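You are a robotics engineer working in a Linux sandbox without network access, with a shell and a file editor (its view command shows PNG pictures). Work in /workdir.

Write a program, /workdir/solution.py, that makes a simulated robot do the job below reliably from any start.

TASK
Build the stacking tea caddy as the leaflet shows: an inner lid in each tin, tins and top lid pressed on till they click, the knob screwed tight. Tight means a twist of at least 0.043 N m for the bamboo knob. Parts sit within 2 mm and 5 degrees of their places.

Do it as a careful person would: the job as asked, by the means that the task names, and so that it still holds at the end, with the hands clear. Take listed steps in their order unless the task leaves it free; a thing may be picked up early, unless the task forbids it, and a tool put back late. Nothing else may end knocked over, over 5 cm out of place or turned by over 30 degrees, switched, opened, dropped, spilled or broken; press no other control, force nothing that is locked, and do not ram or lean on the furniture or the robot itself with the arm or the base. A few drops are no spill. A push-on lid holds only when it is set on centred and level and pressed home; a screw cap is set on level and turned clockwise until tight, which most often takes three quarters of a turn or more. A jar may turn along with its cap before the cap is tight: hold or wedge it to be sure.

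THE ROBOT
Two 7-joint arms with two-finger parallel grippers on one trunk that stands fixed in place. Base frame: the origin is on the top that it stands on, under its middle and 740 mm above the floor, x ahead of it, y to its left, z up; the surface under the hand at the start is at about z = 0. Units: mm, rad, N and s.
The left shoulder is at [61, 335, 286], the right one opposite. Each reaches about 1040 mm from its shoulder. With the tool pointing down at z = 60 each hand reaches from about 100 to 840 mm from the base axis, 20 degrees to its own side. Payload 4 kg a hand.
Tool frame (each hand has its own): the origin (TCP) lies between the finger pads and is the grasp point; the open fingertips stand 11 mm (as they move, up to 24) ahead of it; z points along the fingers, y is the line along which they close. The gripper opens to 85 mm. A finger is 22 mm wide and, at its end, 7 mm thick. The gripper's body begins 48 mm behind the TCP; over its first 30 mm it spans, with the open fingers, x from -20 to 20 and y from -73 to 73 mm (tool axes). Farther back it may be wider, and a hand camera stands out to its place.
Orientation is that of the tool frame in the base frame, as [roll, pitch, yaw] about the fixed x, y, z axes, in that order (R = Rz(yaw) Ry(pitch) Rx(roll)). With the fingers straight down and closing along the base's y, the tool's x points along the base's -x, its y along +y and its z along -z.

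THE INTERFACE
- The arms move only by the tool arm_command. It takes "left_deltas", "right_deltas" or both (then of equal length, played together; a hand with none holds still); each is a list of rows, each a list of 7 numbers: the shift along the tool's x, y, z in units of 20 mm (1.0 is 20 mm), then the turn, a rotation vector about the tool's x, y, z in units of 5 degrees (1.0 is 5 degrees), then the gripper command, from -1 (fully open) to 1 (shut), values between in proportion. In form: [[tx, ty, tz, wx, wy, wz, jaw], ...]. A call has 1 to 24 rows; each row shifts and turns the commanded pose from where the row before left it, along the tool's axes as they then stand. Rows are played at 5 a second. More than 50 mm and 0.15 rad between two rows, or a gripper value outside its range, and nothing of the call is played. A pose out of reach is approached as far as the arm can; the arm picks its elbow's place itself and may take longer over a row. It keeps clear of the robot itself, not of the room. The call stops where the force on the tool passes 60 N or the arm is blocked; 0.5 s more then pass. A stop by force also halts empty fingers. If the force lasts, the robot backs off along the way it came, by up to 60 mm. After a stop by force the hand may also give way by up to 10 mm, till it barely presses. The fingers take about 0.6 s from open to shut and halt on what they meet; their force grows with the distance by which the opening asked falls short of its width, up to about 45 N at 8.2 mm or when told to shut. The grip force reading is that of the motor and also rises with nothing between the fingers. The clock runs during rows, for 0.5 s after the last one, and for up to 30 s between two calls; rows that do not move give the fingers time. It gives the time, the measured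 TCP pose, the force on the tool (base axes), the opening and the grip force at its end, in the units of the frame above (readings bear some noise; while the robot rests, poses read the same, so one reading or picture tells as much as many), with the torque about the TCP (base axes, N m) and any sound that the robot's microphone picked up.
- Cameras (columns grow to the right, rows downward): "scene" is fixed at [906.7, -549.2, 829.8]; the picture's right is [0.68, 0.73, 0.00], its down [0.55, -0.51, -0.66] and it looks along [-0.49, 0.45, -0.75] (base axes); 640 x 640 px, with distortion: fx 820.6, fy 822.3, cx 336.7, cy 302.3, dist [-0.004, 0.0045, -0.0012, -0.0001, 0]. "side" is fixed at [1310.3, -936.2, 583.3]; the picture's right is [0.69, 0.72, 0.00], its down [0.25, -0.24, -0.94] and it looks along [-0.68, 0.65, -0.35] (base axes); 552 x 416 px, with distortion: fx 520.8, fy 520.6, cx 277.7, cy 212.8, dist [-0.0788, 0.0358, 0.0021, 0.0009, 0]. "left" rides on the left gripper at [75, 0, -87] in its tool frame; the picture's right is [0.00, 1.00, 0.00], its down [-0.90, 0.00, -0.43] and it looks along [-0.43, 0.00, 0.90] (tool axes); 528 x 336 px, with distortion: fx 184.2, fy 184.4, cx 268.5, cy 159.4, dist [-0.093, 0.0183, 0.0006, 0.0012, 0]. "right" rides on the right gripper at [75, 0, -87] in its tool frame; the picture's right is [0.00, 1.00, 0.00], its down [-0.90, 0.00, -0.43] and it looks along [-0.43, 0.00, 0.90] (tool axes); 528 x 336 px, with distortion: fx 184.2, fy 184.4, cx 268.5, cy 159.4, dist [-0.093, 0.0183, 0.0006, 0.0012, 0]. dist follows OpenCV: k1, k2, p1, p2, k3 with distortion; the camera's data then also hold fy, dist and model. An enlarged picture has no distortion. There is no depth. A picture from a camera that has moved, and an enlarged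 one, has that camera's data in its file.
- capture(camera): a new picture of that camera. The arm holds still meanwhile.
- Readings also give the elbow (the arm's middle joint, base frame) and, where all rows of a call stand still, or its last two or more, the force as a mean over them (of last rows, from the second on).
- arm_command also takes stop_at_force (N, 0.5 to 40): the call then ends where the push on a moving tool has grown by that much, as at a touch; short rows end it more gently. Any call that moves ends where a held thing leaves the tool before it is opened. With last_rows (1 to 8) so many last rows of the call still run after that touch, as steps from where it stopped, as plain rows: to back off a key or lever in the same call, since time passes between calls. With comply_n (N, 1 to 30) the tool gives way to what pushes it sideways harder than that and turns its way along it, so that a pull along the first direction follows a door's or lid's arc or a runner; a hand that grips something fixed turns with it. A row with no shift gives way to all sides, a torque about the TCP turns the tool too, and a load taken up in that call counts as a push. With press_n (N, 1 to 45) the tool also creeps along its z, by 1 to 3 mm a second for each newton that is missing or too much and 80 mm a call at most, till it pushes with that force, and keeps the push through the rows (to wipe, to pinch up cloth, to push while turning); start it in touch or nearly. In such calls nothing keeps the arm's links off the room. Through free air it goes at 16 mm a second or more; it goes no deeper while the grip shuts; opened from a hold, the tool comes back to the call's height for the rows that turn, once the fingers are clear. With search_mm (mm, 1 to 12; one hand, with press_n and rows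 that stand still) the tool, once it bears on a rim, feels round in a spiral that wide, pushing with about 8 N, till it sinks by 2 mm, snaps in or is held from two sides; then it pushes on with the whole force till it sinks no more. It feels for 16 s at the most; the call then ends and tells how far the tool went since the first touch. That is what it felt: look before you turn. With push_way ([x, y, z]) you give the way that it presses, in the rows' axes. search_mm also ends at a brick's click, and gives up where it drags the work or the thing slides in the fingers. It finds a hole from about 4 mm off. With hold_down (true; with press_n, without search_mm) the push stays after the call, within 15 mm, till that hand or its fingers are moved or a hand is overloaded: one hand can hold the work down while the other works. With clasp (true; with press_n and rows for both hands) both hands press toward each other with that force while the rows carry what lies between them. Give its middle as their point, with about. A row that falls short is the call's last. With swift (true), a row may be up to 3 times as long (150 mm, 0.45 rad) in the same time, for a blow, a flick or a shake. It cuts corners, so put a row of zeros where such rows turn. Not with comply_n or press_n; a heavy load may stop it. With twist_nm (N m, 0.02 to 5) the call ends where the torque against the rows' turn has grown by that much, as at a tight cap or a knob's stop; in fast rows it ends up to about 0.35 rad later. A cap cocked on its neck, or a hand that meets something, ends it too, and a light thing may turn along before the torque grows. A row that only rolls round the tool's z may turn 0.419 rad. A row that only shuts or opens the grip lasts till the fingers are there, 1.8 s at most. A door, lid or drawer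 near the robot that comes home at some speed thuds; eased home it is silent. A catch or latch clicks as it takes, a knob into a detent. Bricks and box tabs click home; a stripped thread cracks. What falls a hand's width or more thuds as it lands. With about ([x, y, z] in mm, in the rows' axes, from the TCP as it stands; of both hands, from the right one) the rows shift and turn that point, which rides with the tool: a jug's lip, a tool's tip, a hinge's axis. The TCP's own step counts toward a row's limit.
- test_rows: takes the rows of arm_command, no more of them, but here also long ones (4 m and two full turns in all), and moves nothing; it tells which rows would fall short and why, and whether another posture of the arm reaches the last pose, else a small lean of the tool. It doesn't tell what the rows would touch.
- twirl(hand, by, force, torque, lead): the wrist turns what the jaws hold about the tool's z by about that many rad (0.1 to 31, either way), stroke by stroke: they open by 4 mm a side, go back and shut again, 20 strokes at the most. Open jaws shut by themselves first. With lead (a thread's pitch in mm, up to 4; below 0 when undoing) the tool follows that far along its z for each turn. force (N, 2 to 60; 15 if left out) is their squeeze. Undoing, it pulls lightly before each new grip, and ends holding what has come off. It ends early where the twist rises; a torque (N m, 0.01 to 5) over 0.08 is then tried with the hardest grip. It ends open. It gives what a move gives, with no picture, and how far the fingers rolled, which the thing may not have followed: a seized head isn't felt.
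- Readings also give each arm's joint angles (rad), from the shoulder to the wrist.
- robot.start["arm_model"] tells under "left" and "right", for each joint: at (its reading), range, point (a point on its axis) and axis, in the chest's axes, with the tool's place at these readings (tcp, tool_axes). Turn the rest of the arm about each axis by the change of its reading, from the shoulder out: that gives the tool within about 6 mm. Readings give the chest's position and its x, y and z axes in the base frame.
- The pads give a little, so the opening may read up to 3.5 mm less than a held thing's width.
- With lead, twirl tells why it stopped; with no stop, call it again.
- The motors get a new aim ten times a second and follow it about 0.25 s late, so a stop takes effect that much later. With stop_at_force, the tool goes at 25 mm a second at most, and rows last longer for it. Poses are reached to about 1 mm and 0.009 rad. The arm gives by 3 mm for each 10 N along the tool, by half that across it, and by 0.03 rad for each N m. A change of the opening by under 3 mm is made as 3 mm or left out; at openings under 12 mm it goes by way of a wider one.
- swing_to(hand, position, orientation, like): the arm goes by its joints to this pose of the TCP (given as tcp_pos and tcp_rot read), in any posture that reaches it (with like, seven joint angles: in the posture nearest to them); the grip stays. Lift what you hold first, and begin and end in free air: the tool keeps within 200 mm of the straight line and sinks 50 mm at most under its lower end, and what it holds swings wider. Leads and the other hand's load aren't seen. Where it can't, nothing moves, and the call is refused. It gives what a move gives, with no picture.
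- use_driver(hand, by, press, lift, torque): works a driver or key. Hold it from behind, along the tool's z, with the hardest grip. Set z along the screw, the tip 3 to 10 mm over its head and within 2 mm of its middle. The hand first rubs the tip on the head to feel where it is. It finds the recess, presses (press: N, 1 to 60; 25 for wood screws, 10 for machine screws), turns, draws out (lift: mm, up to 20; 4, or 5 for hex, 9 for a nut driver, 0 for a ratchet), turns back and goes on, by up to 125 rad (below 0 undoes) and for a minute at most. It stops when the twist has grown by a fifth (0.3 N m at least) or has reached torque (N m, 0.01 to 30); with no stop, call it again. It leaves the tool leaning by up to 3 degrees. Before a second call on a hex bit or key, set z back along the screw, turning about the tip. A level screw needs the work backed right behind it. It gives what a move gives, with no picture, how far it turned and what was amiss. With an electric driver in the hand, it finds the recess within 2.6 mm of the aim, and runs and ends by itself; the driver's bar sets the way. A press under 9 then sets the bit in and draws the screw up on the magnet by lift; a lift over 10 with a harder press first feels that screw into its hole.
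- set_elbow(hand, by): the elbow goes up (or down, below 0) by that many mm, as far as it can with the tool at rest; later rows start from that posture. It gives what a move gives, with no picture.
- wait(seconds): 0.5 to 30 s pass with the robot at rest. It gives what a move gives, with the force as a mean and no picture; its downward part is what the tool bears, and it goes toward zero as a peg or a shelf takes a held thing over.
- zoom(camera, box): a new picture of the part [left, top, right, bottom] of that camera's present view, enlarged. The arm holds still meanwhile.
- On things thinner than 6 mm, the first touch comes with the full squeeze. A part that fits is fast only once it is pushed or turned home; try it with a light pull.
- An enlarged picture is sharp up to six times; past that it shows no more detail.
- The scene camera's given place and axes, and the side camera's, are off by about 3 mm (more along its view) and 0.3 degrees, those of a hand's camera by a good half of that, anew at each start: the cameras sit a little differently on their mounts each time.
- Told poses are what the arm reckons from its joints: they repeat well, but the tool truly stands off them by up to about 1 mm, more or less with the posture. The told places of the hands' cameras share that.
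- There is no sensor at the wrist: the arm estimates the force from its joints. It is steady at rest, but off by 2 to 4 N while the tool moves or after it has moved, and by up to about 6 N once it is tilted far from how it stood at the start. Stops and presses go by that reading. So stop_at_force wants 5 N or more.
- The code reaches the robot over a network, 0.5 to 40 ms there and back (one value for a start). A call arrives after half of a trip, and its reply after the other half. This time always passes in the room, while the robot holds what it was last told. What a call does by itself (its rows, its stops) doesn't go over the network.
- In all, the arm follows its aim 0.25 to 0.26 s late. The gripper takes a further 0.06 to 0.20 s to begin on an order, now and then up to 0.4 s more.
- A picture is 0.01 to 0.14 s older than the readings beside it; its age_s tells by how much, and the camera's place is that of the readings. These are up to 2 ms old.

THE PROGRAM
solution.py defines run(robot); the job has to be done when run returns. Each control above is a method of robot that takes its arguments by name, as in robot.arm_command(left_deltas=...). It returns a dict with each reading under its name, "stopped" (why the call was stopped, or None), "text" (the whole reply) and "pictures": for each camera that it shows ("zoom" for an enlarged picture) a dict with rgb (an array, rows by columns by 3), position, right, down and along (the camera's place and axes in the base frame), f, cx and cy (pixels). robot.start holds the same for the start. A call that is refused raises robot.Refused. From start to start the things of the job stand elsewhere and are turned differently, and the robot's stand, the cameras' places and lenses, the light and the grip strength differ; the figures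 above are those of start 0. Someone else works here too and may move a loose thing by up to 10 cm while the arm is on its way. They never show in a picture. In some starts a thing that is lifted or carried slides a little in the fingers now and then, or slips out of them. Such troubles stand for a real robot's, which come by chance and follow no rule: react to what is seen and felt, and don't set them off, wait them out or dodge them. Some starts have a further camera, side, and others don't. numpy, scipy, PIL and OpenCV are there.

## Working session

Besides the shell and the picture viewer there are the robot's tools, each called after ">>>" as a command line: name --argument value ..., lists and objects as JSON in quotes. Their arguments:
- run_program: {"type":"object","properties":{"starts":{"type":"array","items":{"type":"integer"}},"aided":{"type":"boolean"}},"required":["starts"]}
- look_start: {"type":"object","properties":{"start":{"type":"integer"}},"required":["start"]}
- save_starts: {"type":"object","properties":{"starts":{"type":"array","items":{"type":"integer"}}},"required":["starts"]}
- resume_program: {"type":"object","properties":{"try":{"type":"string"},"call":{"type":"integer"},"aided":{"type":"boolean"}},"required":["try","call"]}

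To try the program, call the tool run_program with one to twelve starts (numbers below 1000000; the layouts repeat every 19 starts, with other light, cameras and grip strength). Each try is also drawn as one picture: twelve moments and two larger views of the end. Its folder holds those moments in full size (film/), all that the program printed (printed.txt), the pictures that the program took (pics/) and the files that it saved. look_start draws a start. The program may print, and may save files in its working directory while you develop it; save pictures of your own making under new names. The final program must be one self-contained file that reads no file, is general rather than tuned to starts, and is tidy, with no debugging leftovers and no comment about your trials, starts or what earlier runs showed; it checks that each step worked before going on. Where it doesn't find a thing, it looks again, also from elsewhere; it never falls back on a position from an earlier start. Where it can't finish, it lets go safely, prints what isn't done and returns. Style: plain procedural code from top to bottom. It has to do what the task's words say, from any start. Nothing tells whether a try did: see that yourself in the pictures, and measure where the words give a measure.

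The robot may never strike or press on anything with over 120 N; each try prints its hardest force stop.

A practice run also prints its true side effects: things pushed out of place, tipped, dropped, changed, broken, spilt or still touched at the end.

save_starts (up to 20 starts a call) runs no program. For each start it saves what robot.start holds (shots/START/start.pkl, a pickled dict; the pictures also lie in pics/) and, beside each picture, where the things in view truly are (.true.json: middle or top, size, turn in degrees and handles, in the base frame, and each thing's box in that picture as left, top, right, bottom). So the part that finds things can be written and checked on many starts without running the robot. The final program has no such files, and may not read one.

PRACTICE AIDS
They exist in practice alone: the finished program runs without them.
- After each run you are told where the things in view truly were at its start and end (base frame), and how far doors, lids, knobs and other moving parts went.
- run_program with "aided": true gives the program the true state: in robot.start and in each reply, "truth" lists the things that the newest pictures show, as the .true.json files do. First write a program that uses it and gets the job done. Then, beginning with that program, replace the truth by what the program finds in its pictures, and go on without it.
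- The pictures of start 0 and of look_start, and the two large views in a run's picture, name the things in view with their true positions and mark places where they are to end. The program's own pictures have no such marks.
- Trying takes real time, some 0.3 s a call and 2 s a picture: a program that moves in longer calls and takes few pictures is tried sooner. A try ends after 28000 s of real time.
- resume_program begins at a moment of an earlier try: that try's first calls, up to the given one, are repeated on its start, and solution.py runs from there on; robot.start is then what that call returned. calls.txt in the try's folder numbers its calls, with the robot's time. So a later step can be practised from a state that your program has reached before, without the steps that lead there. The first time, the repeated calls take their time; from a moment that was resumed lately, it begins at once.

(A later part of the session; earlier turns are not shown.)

```bash
cd /workdir; cat dev/e_task.py
```

```text
# ---------------------------------------------------------------- choosing a grasp

def hand_points(opening):
    """Points on the outside of a hand, in the tool's frame: those of its fingers, and those of its body, camera
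    and wrist."""
    half, tip = opening / 2, fingertip(opening)
    boxes = [((-11, 11), (half, half + 8), (-10, tip)), ((-14, 14), (half, half + 28), (-35, -10)),
             ((-20, 20), (0, 74), (-90, -35)), ((-55, 105), (0, 25), (-120, -82)), ((-45, 90), (0, 45), (-170, -135)),
             ((-45, 45), (0, 45), (-250, -190)), ((-55, 55), (0, 55), (-350, -280))]
    points = [np.stack(np.meshgrid(*[np.linspace(*side, 3) for side in box]), -1).reshape(-1, 3) for box in boxes]
    return [np.vstack([*group, np.vstack(group) * [1, -1, 1]]) for group in (points[:2], points[2:])]


def beyond_work(points, *places):
    """How far points lie outside the area that is known to be clear: that over which the parts were spread, with
    some more places. Outside it, other things may stand, such as the leaflet."""
    ways = circle(1, 0, np.arange(0, 2 * np.pi, np.pi / 8)).T
    bounds = np.vstack([job['spread'] @ ways + 55, *(place @ ways + 25 for place in places)]).max(0)
    return (points @ ways - bounds).max(-1)


def pose_cost(hand, pose, opening, posts):
    """How awkward a pose is: a turned or tilted wrist, a hand low outside the clear area, and small gaps to the
    table, the robot and upright posts (x, y, radius, height)."""
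    position, heading, tilt = pose
    fingers, body = (position + points @ frame(heading, tilt).T for points in hand_points(opening))
    points = np.vstack([fingers, body])
    posts = np.array(posts + [(0, 0, 70, 900), (60, 330, 55, 900), (60, -330, 55, 900)])
    aside = np.linalg.norm(points[:, None, :2] - posts[:, :2], axis=2) - posts[:, 2]
    gap = min(np.maximum(aside, points[:, 2:] - posts[:, 3]).min(), 3 * (body[:, 2].min() - 3))
    astray = max(0, np.minimum(beyond_work(body, position) - 0.5 * body[:, 2], 280 - body[:, 2]).max())
    return (4 * abs(heading - outward(hand, position)) + 30 * abs(tilt) + 1.5 * astray
            + 6 * max(0, 8 - gap) + 0.7 * max(0, 25 - gap))


def posts_except(seen):
    """The loose parts other than this one, as posts."""
    return [(*middle(name, other)[:2], PARTS[name].radius, PARTS[name].height)
            for name, other in job['loose'] if other is not seen]


def upright_pose(held, origin, heading):
    """The pose of the hand that stands the held part upright on the origin."""
    return carrying(held.origin, origin, heading, np.arctan2(held.axes[0, 2], -held.axes[2, 2]))


def placing_heading(hand, name, held, base):
    """The best heading at which to set the held part on the caddy, with its cost. A steep hand aims poorly."""
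    origin = np.r_[job['axis'][hand][:2], base]
    choices = [(np.inf, None)]
    for turn in np.radians([0, 30, -30, 60, -60, 90, -90]):
        position, heading, tilt = pose = upright_pose(held, origin, outward(hand, origin) + turn)
        if all(reaches(hand, position + rise * UP, heading, tilt) for rise in (0, 60)):
            cost = pose_cost(hand, pose, GRIPS[PARTS[name].shape].opening, posts_except(None))
            choices.append((cost + 200 * max(0, abs(tilt) - 0.7), heading))
    return min(choices, key=lambda choice: choice[0])


def grip_for(name, seen):
    """An upturned inner lid is taken by its rim."""
    return GRIPS['rim' if name == 'inner lid' and seen.axes[2, 2] < 0 else PARTS[name].shape]


def grasp_pose(name, seen, heading, tilt):
    """The pose of the hand round the part, and the part's pose in the tool's frame."""
    how, axes = grip_for(name, seen), frame(heading, tilt)
    position = seen.origin + seen.axes[:, 2] * how.level - axes[:, 2] * how.depth
    lowest = position[2] - fingertip(how.width) * np.cos(tilt) - 11 * abs(np.sin(tilt))
    position = position + UP * max(0, how.floor - lowest)
    return (position, heading, tilt), relative(seen, position, axes)


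def obstacles(hand, seen):
    """Everything on the table but the part seen, as posts."""
    return posts_except(seen) + [(*job['axis'][hand][:2], 29, caddy_height()), (*job['axis'][hand][:2], 62, 22)]


def grasps(name, seen, hands):
    """The grasps within reach as (cost, hand, pose, held), the cheapest first. The fingers close across the axis.
    A grasp costs more for each one like it that has failed."""
    axis, choices = seen.axes[:, 2], []
    for hand in hands:
        bearing = outward(hand, seen.origin)
        turns = np.radians(np.arange(-120, 121, 15))
        if abs(axis[2]) < 0.97:
            turns = wrap(np.arctan2(axis[1], axis[0]) - bearing + np.array([0, np.pi]))
        for tilt in np.radians([0, 10, 17, 24, 31, 38, -15, -25] + [45, 55, 62] * bool(axis[2] < 0.97)):
            for turn in turns:
                pose, held = grasp_pose(name, seen, bearing + turn, tilt)
                if all(reaches(hand, pose[0] + rise * UP, *pose[1:]) for rise in (0, 110)):
                    cost = pose_cost(hand, pose, grip_for(name, seen).opening, obstacles(hand, seen))
                    cost += 70 * sum(np.linalg.norm(frame(*pose[1:]) - axes) < 0.7 for axes in job['failed grasps'])
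                    choices.append((cost + 6 * arms[hand]['parked'], hand, pose, held))
    return sorted(choices, key=lambda choice: choice[0])


def free_spot(hand, seen, tilt):
    """The best pose at that tilt in which to put the part down with room around it, and its cost."""
    posts, choices = obstacles(hand, seen), [(np.inf, None)]
    for x, y in product(range(250, 701, 50), range(-200, 201, 50)):
        room = min(-beyond_work(np.array([x, y, 0])), *(np.hypot(x - post[0], y - post[1]) - post[2] for post in posts))
        for turn in np.radians([0, 40, -40, 80, -80] if room > 50 else []):
            pose = np.array([x, y, 32.0]), outward(hand, (x, y)) + turn, tilt
            if all(reaches(hand, pose[0] + rise * UP, *pose[1:]) for rise in (0, 110)):
                strain = 0.3 * max(0, 110 - room) + 0.5 * max(0, stretch(hand, pose) - 600)
                choices.append((pose_cost(hand, pose, 73, posts) + strain, pose))
    return min(choices, key=lambda choice: choice[0])


def choose_grasp(name, seen, base, hands):
    """The hand, its pose round the part, and None if it can then set the part on the caddy. If no grasp allows
    that, the last is the pose in which to put the part down again, as near to upright as the hand can turn it."""
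    options = grasps(name, seen, hands)
    direct = [option for option in options if option[3].axes[2, 2] < -0.2 and seen.axes[2, 2] > -0.5][:12]
    choices = [(cost + placing_heading(hand, name, held, base)[0], hand, pose, None)
               for cost, hand, pose, held in direct]
    if seen.axes[2, 2] < 0.7 and all(choice[0] > 90 for choice in choices):
        for hand, tilt in product(hands, np.radians([-42, -30, -15, 0, 30, 45, 55, 62])):
            spot_cost, rest = free_spot(hand, seen, tilt)
            for cost, side, pose, held in options:
                lean = lean_of(frame(0, tilt) @ held.axes)
                if side == hand:
                    choices.append((cost + spot_cost + 100 * lean + 80 * (lean > np.pi / 2), hand, pose, rest))
    cost, *choice = min(choices, key=lambda choice: choice[0], default=[np.inf])
    if cost > (200 if seen.axes[2, 2] > 0.7 else 550):
        raise Trouble(f'no hand can get at the {name}')
    return choice


# ---------------------------------------------------------------- stacking

def sits_right(hand, name, base, proud, seen):
    """Whether the part seen on top of the caddy is level and at its height; if so it gives the caddy's axis."""
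    point = axis_point(name, seen)
    rise = point[2] - PARTS[name].height * 0.75 - base
    least_match = 0.46 if name == 'inner lid' else GOOD_MATCH
    if seen.match < least_match or lean_of(seen.axes) > 0.06 or not -4 < rise < 4 + 2 * proud:
        return False
    job['axis'][hand] = (point - depth_error(hand, point, UP, 0 if proud else rise)) * [1, 1, 0]
    return True


def inspect(hand):
    """Look at the part that was put on last, from up to three sides. Gives whether it sits right, which measures
    the caddy's axis for this hand too, and the clearest sight of it."""
    name, base = STEPS[job['done'] - 1]
    proud = GRIPS[PARTS[name].shape].proud if name == 'knob' or clicks_missing() > 0 else 0
    sights = []
    for turn in (0, 0.6, -0.6):
        sights.append(look_at_stack(hand, name, base + proud / 2, turn))
        if sits_right(hand, name, base, proud, sights[-1]):
            return True, sights[-1]
    return False, max(sights, key=lambda seen: seen.match)


def check_stack(hand):
    if not inspect(hand)[0]:
        raise Trouble('the top of the caddy is no longer in its place')


def approach(name, base):
    """Bring the better hand over the part and measure it there; follow the part if it has been moved."""
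    for _ in range(5):
        seen = find(name)
        forget(seen)
        hand, (position, heading, tilt), _ = choose_grasp(name, seen, base, SIDE)
        if arms[hand]['parked']:
            check_stack(hand)
        arms[hand]['opening'] = grip_for(name, seen).opening
        travel(hand, position + 75 * UP - 15 * frame(heading, tilt)[:, 2], heading, tilt)
        centre = middle(name, seen)
        close = recognise(zoom(hand, centre, PARTS[name].radius * 1.3 + 32), name, centre, 16)
        if close.match > PARTS[name].match:
            job['loose'].insert(0, (name, close))
            if np.linalg.norm(middle(name, close) - centre) < 25:
                return hand, close
        else:
            others = len(job['loose'])
            grip(hand, 85)
            spot(hand, capture(hand), name, 1, near=centre)
            job['loose'] = job['loose'][others:] + job['loose'][:others]
            job['empty places'].append(centre)
    raise Trouble(f'the {name} could not be found from close by')


def take(hand, name, seen, heading, tilt):
    """Come down on the part and close the fingers. Gives how the part should lie in them."""
    how = grip_for(name, seen)
    position = grasp_pose(name, seen, heading, tilt)[0][0]
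    arms[hand]['opening'] = how.opening
    job['failed grasps'].append(frame(heading, tilt))
    travel(hand, position + 45 * (seen.axes[:, 2] if seen.axes[2, 2] > 0.7 else UP), heading, tilt)
    if feel(hand, position, step=8) and tool(hand)[0][2] > position[2] + 2:
        raise Trouble(f'the fingers met something on their way to the {name}')
    grip(hand, 0)
    if abs(width(hand) - how.width) > 4:
        raise Trouble(f'the fingers did not close on the {name}')
    job['failed grasps'].clear()
    job['empty places'].clear()
    held = relative(seen, *tool(hand))
    return held._replace(origin=held.origin * [1, 0, 1])


def put_down(hand, name, held, position, heading, tilt):
    """Lower the held part until it touches the table, let it settle out of the fingers, and note where it is.
    Fingers that opened wide inside an inner lid's dish would carry it off."""
    axes = frame(heading, tilt)
    origin = position + axes @ held.origin
    position = position + UP * (resting_height(PARTS[name].shape, axes @ held.axes) - origin[2])
    travel(hand, position + 30 * UP, heading, tilt, hanging=50)
    feel(hand, position - 2 * UP)
    grip(hand, min(85, width(hand) + 22, 2 * width(hand)))
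    arms[hand]['taken from'] = None
    move(hand, arms[hand]['position'] + 70 * UP)
    job['loose'].insert(0, (name, Seen(0, origin * [1, 1, 0], np.eye(3))))
    if abs(joints(hand)[4]) > 1:
        park(hand)


def pick(name, base):
    """Take the part off the table, first turning it over if need be. Gives the hand and how the part lies in it."""
    for _ in range(4):
        hand, seen = approach(name, base)
        _, pose, rest = choose_grasp(name, seen, base, [hand])
        forget(seen)
        held = take(hand, name, seen, *pose[1:])
        arms[hand]['taken from'] = pose
        if not rest:
            return hand, held
        put_down(hand, name, held, *rest)
    raise Trouble(f'the {name} does not come upright')


def take_off(hand, name, seen):
    """Take a part that sits wrong off the caddy and stand it on the table. An inner lid comes up with its high
    side first: pulled straight, it would jam."""
    low_side, lean = np.arctan2(seen.axes[1, 2], seen.axes[0, 2]), lean_of(seen.axes)
    bearing = outward(hand, seen.origin)
    heading = bearing + wrap(2 * (low_side - bearing)) / 2
    way = -np.sign(np.cos(heading - low_side))
    tilt = np.clip(way * lean, -0.4, 0.6)
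    rest = free_spot(hand, seen, tilt - way * lean)[1]
    if not rest:
        raise Trouble(f'there is no room to put the {name} down')
    held = take(hand, name, seen, heading, tilt)
    edge = seen.origin + circle(np.cos(lean), -np.sin(lean), [low_side])[0] * PARTS[name].radius
    point = (edge - arms[hand]['position']) @ arms[hand]['axes']
    tilt += way * np.clip(0.45 - lean, 0, 0.2) * (name == 'inner lid')
    follow(hand, [carrying(point, edge + rise * UP, heading, tilt) for rise in (0, 25)], 4, 0.04)
    put_down(hand, name, held, *rest)


def line_up(hand, name, held, base):
    """Hover with the part upright over the caddy, going by the camera. Gives how the part lies in the fingers."""
    hover = np.r_[job['axis'][hand][:2], caddy_height() + 35]
    heading = placing_heading(hand, name, held, base)[1]
    if heading is None:
        raise Trouble(f'the hand cannot hold the {name} upright over the caddy')
    for _ in range(3):
        travel(hand, *upright_pose(held, hover, heading), hanging=np.linalg.norm(held.origin))
        held = look_in_hand(hand, name, held)
        if abs(upright_pose(held, hover, heading)[2] - arms[hand]['tilt']) < 0.035:
            break
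    return held


def lower_level(hand, held, seat):
    """Lower a part straight onto its seat until it rests. True if it came all the way down."""
    goal = seat + 8 * UP - tool(hand)[1] @ (held.origin + 8 * held.axes[:, 2])
    settle(hand, goal + 12 * UP)
    feel(hand, goal - 5 * UP)
    return tool(hand)[0][2] < goal[2] + 2.5


def lower_edge_first(hand, held, seat, entry):
    """Tilt a part, dip its low edge past the tin's rim, slide it against the wall, and lay the part level. True if
    the edge got past the rim."""
    _, heading, tilt = upright_pose(held, seat, arms[hand]['heading'])
    lean = 0.25 if tilt < 0.1 else -0.25
    low_side = circle(-np.sign(lean), 0, [heading])[0]
    edge = held.origin + entry.radius * low_side @ frame(heading, tilt)

    def pose(beyond, rise, leaning):
        return carrying(edge, seat + (entry.radius + beyond) * low_side + rise * UP, heading, tilt + leaning)

    follow(hand, [pose(entry.clear, entry.dip + 23, lean)])
    settle(hand, pose(entry.clear, entry.dip + 10, lean)[0])
    follow(hand, [pose(entry.clear, entry.dip, lean), pose(entry.push, entry.dip, lean),
                  pose(entry.push, entry.dip, 0), pose(entry.end, -0.5, 0)], 1.5, 0.035, stop_at_force=7)
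    position, axes = tool(hand)
    return (position + axes @ edge - seat)[2] < entry.dip + 2


def set_on(hand, name, held, base):
    """Bring the part onto the caddy and let go. The foot and the stud are chamfered, so what goes on them is lowered
    level, and aimed a little aside if it lands on the rim."""
    how = GRIPS[PARTS[name].shape]
    seat = job['axis'][hand] + UP * (base + how.proud)
    if STEPS[job['done'] - 1][0] in ('foot', 'top lid'):
        down = False
        for aside in [np.zeros(3), *circle(1.1, 0, np.radians([0, 180, 60, 240, 120, 300])),
                      *circle(2.2, 0, np.radians(np.arange(0, 360, 40)))]:
            held = line_up(hand, name, held, base)
            down = lower_level(hand, held, seat + aside)
            if down:
                break
    else:
        down = lower_edge_first(hand, line_up(hand, name, held, base), seat, PLUG if name == 'inner lid' else SKIRT)
    if not down:
        raise Trouble(f'the {name} did not go on')
    grip(hand, how.opening)
    arms[hand]['taken from'] = None


def press_home(hand, name, base):
    """Press on the part with the fingertips until all joints have clicked, or it is felt to be down. True if so.
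    A joint lower down that has popped open and stays silent is noted, and the work goes on."""
    opening, level = GRIPS[PARTS[name].shape].press
    for turn in (0, 1.2, -1.2):
        if clicks_missing() <= 0:
            break
        follow(hand, [(arms[hand]['position'], outward(hand, job['axis'][hand]) + turn, 0)])
        if touch_top(hand, opening, base + level) < HOME and turn and not job['popped']:
            job['clicks'] += clicks_missing()
        press(hand)
    if job['popped'] and clicks_missing() > 0:
        job['clicks'] += clicks_missing()
        job['open joint'] = True
    job['popped'] = False
    return clicks_missing() <= 0


def let_go(hand):
    """After a mishap: put back what the hand still holds, open the fingers and rise."""
    arm = arms[hand]
    if arm['parked']:
        return
    taken_from, arm['taken from'] = arm['taken from'], None
    if taken_from and width(hand) > 6:
        with suppress(Trouble):
            travel(hand, taken_from[0] + 30 * UP, *taken_from[1:], hanging=50)
        with suppress(Trouble):
            feel(hand, np.r_[arm['position'][:2], taken_from[0][2] - 2])
    with suppress(Trouble):
        if arm['opening'] < width(hand) + 1:
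            grip(hand, min(85, width(hand) + 13))
        move(hand, arm['position'] + 50 * UP)


def review(hand):
    """Look at the top of the caddy and press it home. A part that sits wrong or won't click is taken off again, and
    the step of a missing part counts as not done, down to a part that is in order. After a pop, a tin or the top
    lid stays on: it would bring the parts under it along."""
    for _ in range(12):
        name, base = STEPS[job['done'] - 1]
        right, seen = inspect(hand)
        loose = name in ('inner lid', 'knob')
        unpressed = not loose and clicks_missing() > 0
        if right and not unpressed:
            return
        if not loose and (not unpressed or job['popped'] and not right):
            break
        try:
            if not (right and press_home(hand, name, base)):
                job['mishap'] = True
                if seen.match > SURE_MATCH:
                    print(f'The {name} does not sit right and is taken off.')
                    take_off(hand, name, seen)
                else:
                    job['done'] -= 1
        except Trouble as trouble:
            print(f'{name}: {trouble}')
            let_go(hand)
    raise Trouble(f'the {name} does not sit right')


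def add_part(name, base):
    """One try at a step of the leaflet."""
    try:
        hand, held = pick(name, base)
        set_on(hand, name, held, base)
    except Trouble as trouble:
        print(f'{name}: {trouble}')
        hand = min(SIDE, key=lambda side: arms[side]['parked'])
        let_go(hand)
    job['done'] += 1
    review(hand)
    if abs(joints(hand)[4]) > 1:
        park(hand)


# ---------------------------------------------------------------- screwing

def holding_pose(hand, base):
    """A grip on the top lid from the hand's own side, with the camera below, that leaves room above the knob."""
    tilt = np.radians(-62)
    for heading in SIDE[hand] * np.radians([90, 75, 60, 45]):
        position = job['axis'][hand] + UP * (base + 15.5) - 12 * frame(heading, tilt)[:, 2]
        if stretch(hand, (position, heading, tilt)) > 320:
            break
    return position, heading, tilt


def turn_knob(turner, heading, base):
    """Turn the knob clockwise in short strokes, until both wrists feel the twist with which the fingers slip."""
    how, holder = GRIPS['knob'], OTHER[turner]

    def twist():
        return (job['now'][turner + '_wrist_torque'][2] - job['now'][holder + '_wrist_torque'][2]) / 2

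    check_stack(turner)
    position = job['axis'][turner] + UP * (base + 13 + fingertip(how.width))
    arms[turner]['opening'] = how.width + 12
    follow(turner, [(arms[turner]['position'], heading + 0.35, 0)])
    if feel(turner, position + 13 * UP, step=8):
        raise Trouble('the turning hand met something')
    settle(turner, position)
    twists = [0] * 13
    for stroke in range(100):
        grip(turner, how.width - (4.5 if stroke < 72 else 9))
        if abs(width(turner) - how.width) > 3.5:
            raise Trouble('the fingers did not close on the knob')
        follow(turner, [(position - 2 * UP, heading - 0.25 - 0.05 * (2 * stroke % 5), 0)], turn=0.14, loaded=True)
        loaded = twist()
        grip(turner, how.width + 9)
        twists = twists[1:] + [loaded - twist()]
        if min(np.median(twists), twists[-1]) > TIGHT:
            return
        follow(turner, [(position, heading + 0.35, 0)], turn=0.14, loaded=True)
    raise Trouble('the knob did not come tight')


def screw_knob(lid_base, knob_base):
    """One hand holds the top lid while the other turns the knob; both let go whatever happens. Gives the holder."""
    holder = 'left' if job['axis']['left'][1] > 0 else 'right'
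    turner = OTHER[holder]
    check_stack(holder)
    position, heading, tilt = holding_pose(holder, lid_base)
    back = -55 * frame(heading, tilt)[:, 2]
    arms[holder]['opening'] = 85
    follow(holder, [(position + 2 * back + 55 * UP, heading, tilt), (position + back, heading, tilt)])
    try:
        if feel(holder, position, step=8):
            raise Trouble('the holding hand met something')
        grip(holder, 0)
        if abs(width(holder) - GRIPS['top'].width) > 4:
            raise Trouble('the fingers did not close on the top lid')
        arms[turner]['parked'] = False
        follow(turner, [gate(turner)])
        turn_knob(turner, heading, knob_base)
    finally:
        let_go(turner)
        with suppress(Trouble):
            park(turner)
        grip(holder, 85)
        follow(holder, [(position + back, heading, tilt), (position + 2 * back + 55 * UP, heading, tilt),
                        (position + 2 * back + 85 * UP, heading, 0)])
    return holder


def tighten(lid_base, knob_base):
    """Screw the knob on, then feel that it is down on the lid, and press shut any joint that has popped open."""
    for _ in range(3):
        try:
            hand = screw_knob(lid_base, knob_base)
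        except Trouble as trouble:
            print(f'knob: {trouble}')
            for hand in SIDE:
                park(hand)
            continue
        check_stack(hand)
        press_home(hand, 'knob', knob_base)
        if touch_top(hand, 14, knob_base + PARTS['knob'].height) < 2:
            return
    raise Trouble('the knob could not be screwed tight')


# ---------------------------------------------------------------- the job

def prepare(robot):
    """Note where the hands stand and how the cameras sit."""
    job.update(robot=robot, now=robot.start, done=0, clicks=0, mishap=False, loose=[], axis={}, grey={}, cameras={})
    job.update({'failed grasps': [], 'empty places': [], 'popped': False, 'open joint': False})
    for hand in SIDE:
        arms[hand] = {'opening': 85, 'parked': False, 'mount error': np.zeros(3), 'taken from': None}
        adopt_pose(hand)
    for camera, picture in robot.start['pictures'].items():
        view = job['cameras'][camera] = as_view(picture, camera)
        if camera in arms:
            position, axes = tool(camera)
            view.update({key: view[key] @ axes for key in ('right', 'down', 'along')})
            view['position'] = (view['position'] - position) @ axes


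def locate_foot():
    """Find the parts, and calibrate both hand cameras on the foot."""
    for _ in range(3):
        survey(to_fetch())
        foot = find('foot')
        job['spread'] = np.array([seen.origin for _, seen in job['loose']] + [[100, -100, 0], [100, 100, 0]])
        forget(foot)
        job.update(done=1, axis={hand: foot.origin for hand in SIDE})
        try:
            for hand in SIDE:
                calibrate(hand)
            return
        except Trouble as trouble:
            print(f'foot: {trouble}')
            job.update(done=0, axis={})
    raise Trouble('the foot could not be measured')


def run(robot):
    prepare(robot)
    try:
        locate_foot()
        for _ in range(len(STEPS) + 14):
            if to_fetch():
                add_part(*STEPS[job['done']])
        if to_fetch():
            raise Trouble(f'the {to_fetch()[0]} could not be put on')
        tighten(STEPS[-2][1], STEPS[-1][1])
        print('Not done: a joint popped open and did not click again.' if job['open joint'] else 'The caddy is built.')
    except Trouble as trouble:
        print(f'Stopped: {trouble}. Still to be put on: {", ".join(to_fetch()) or "nothing"}. The knob is not tight.')
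        for hand in SIDE:
            let_go(hand)
    for hand in SIDE:
        with suppress(Trouble):
            park(hand)
```

```bash
cd /workdir; cp solution.py dev/final_b_untested.py; cp dev/final_a.py solution.py; python3 -m py_compile solution.py && echo compiled; grep -nE "open\(|log\.txt|truth|imwrite|pickle" solution.py; wc -l solution.py
```

```text
compiled
1273 solution.py
```

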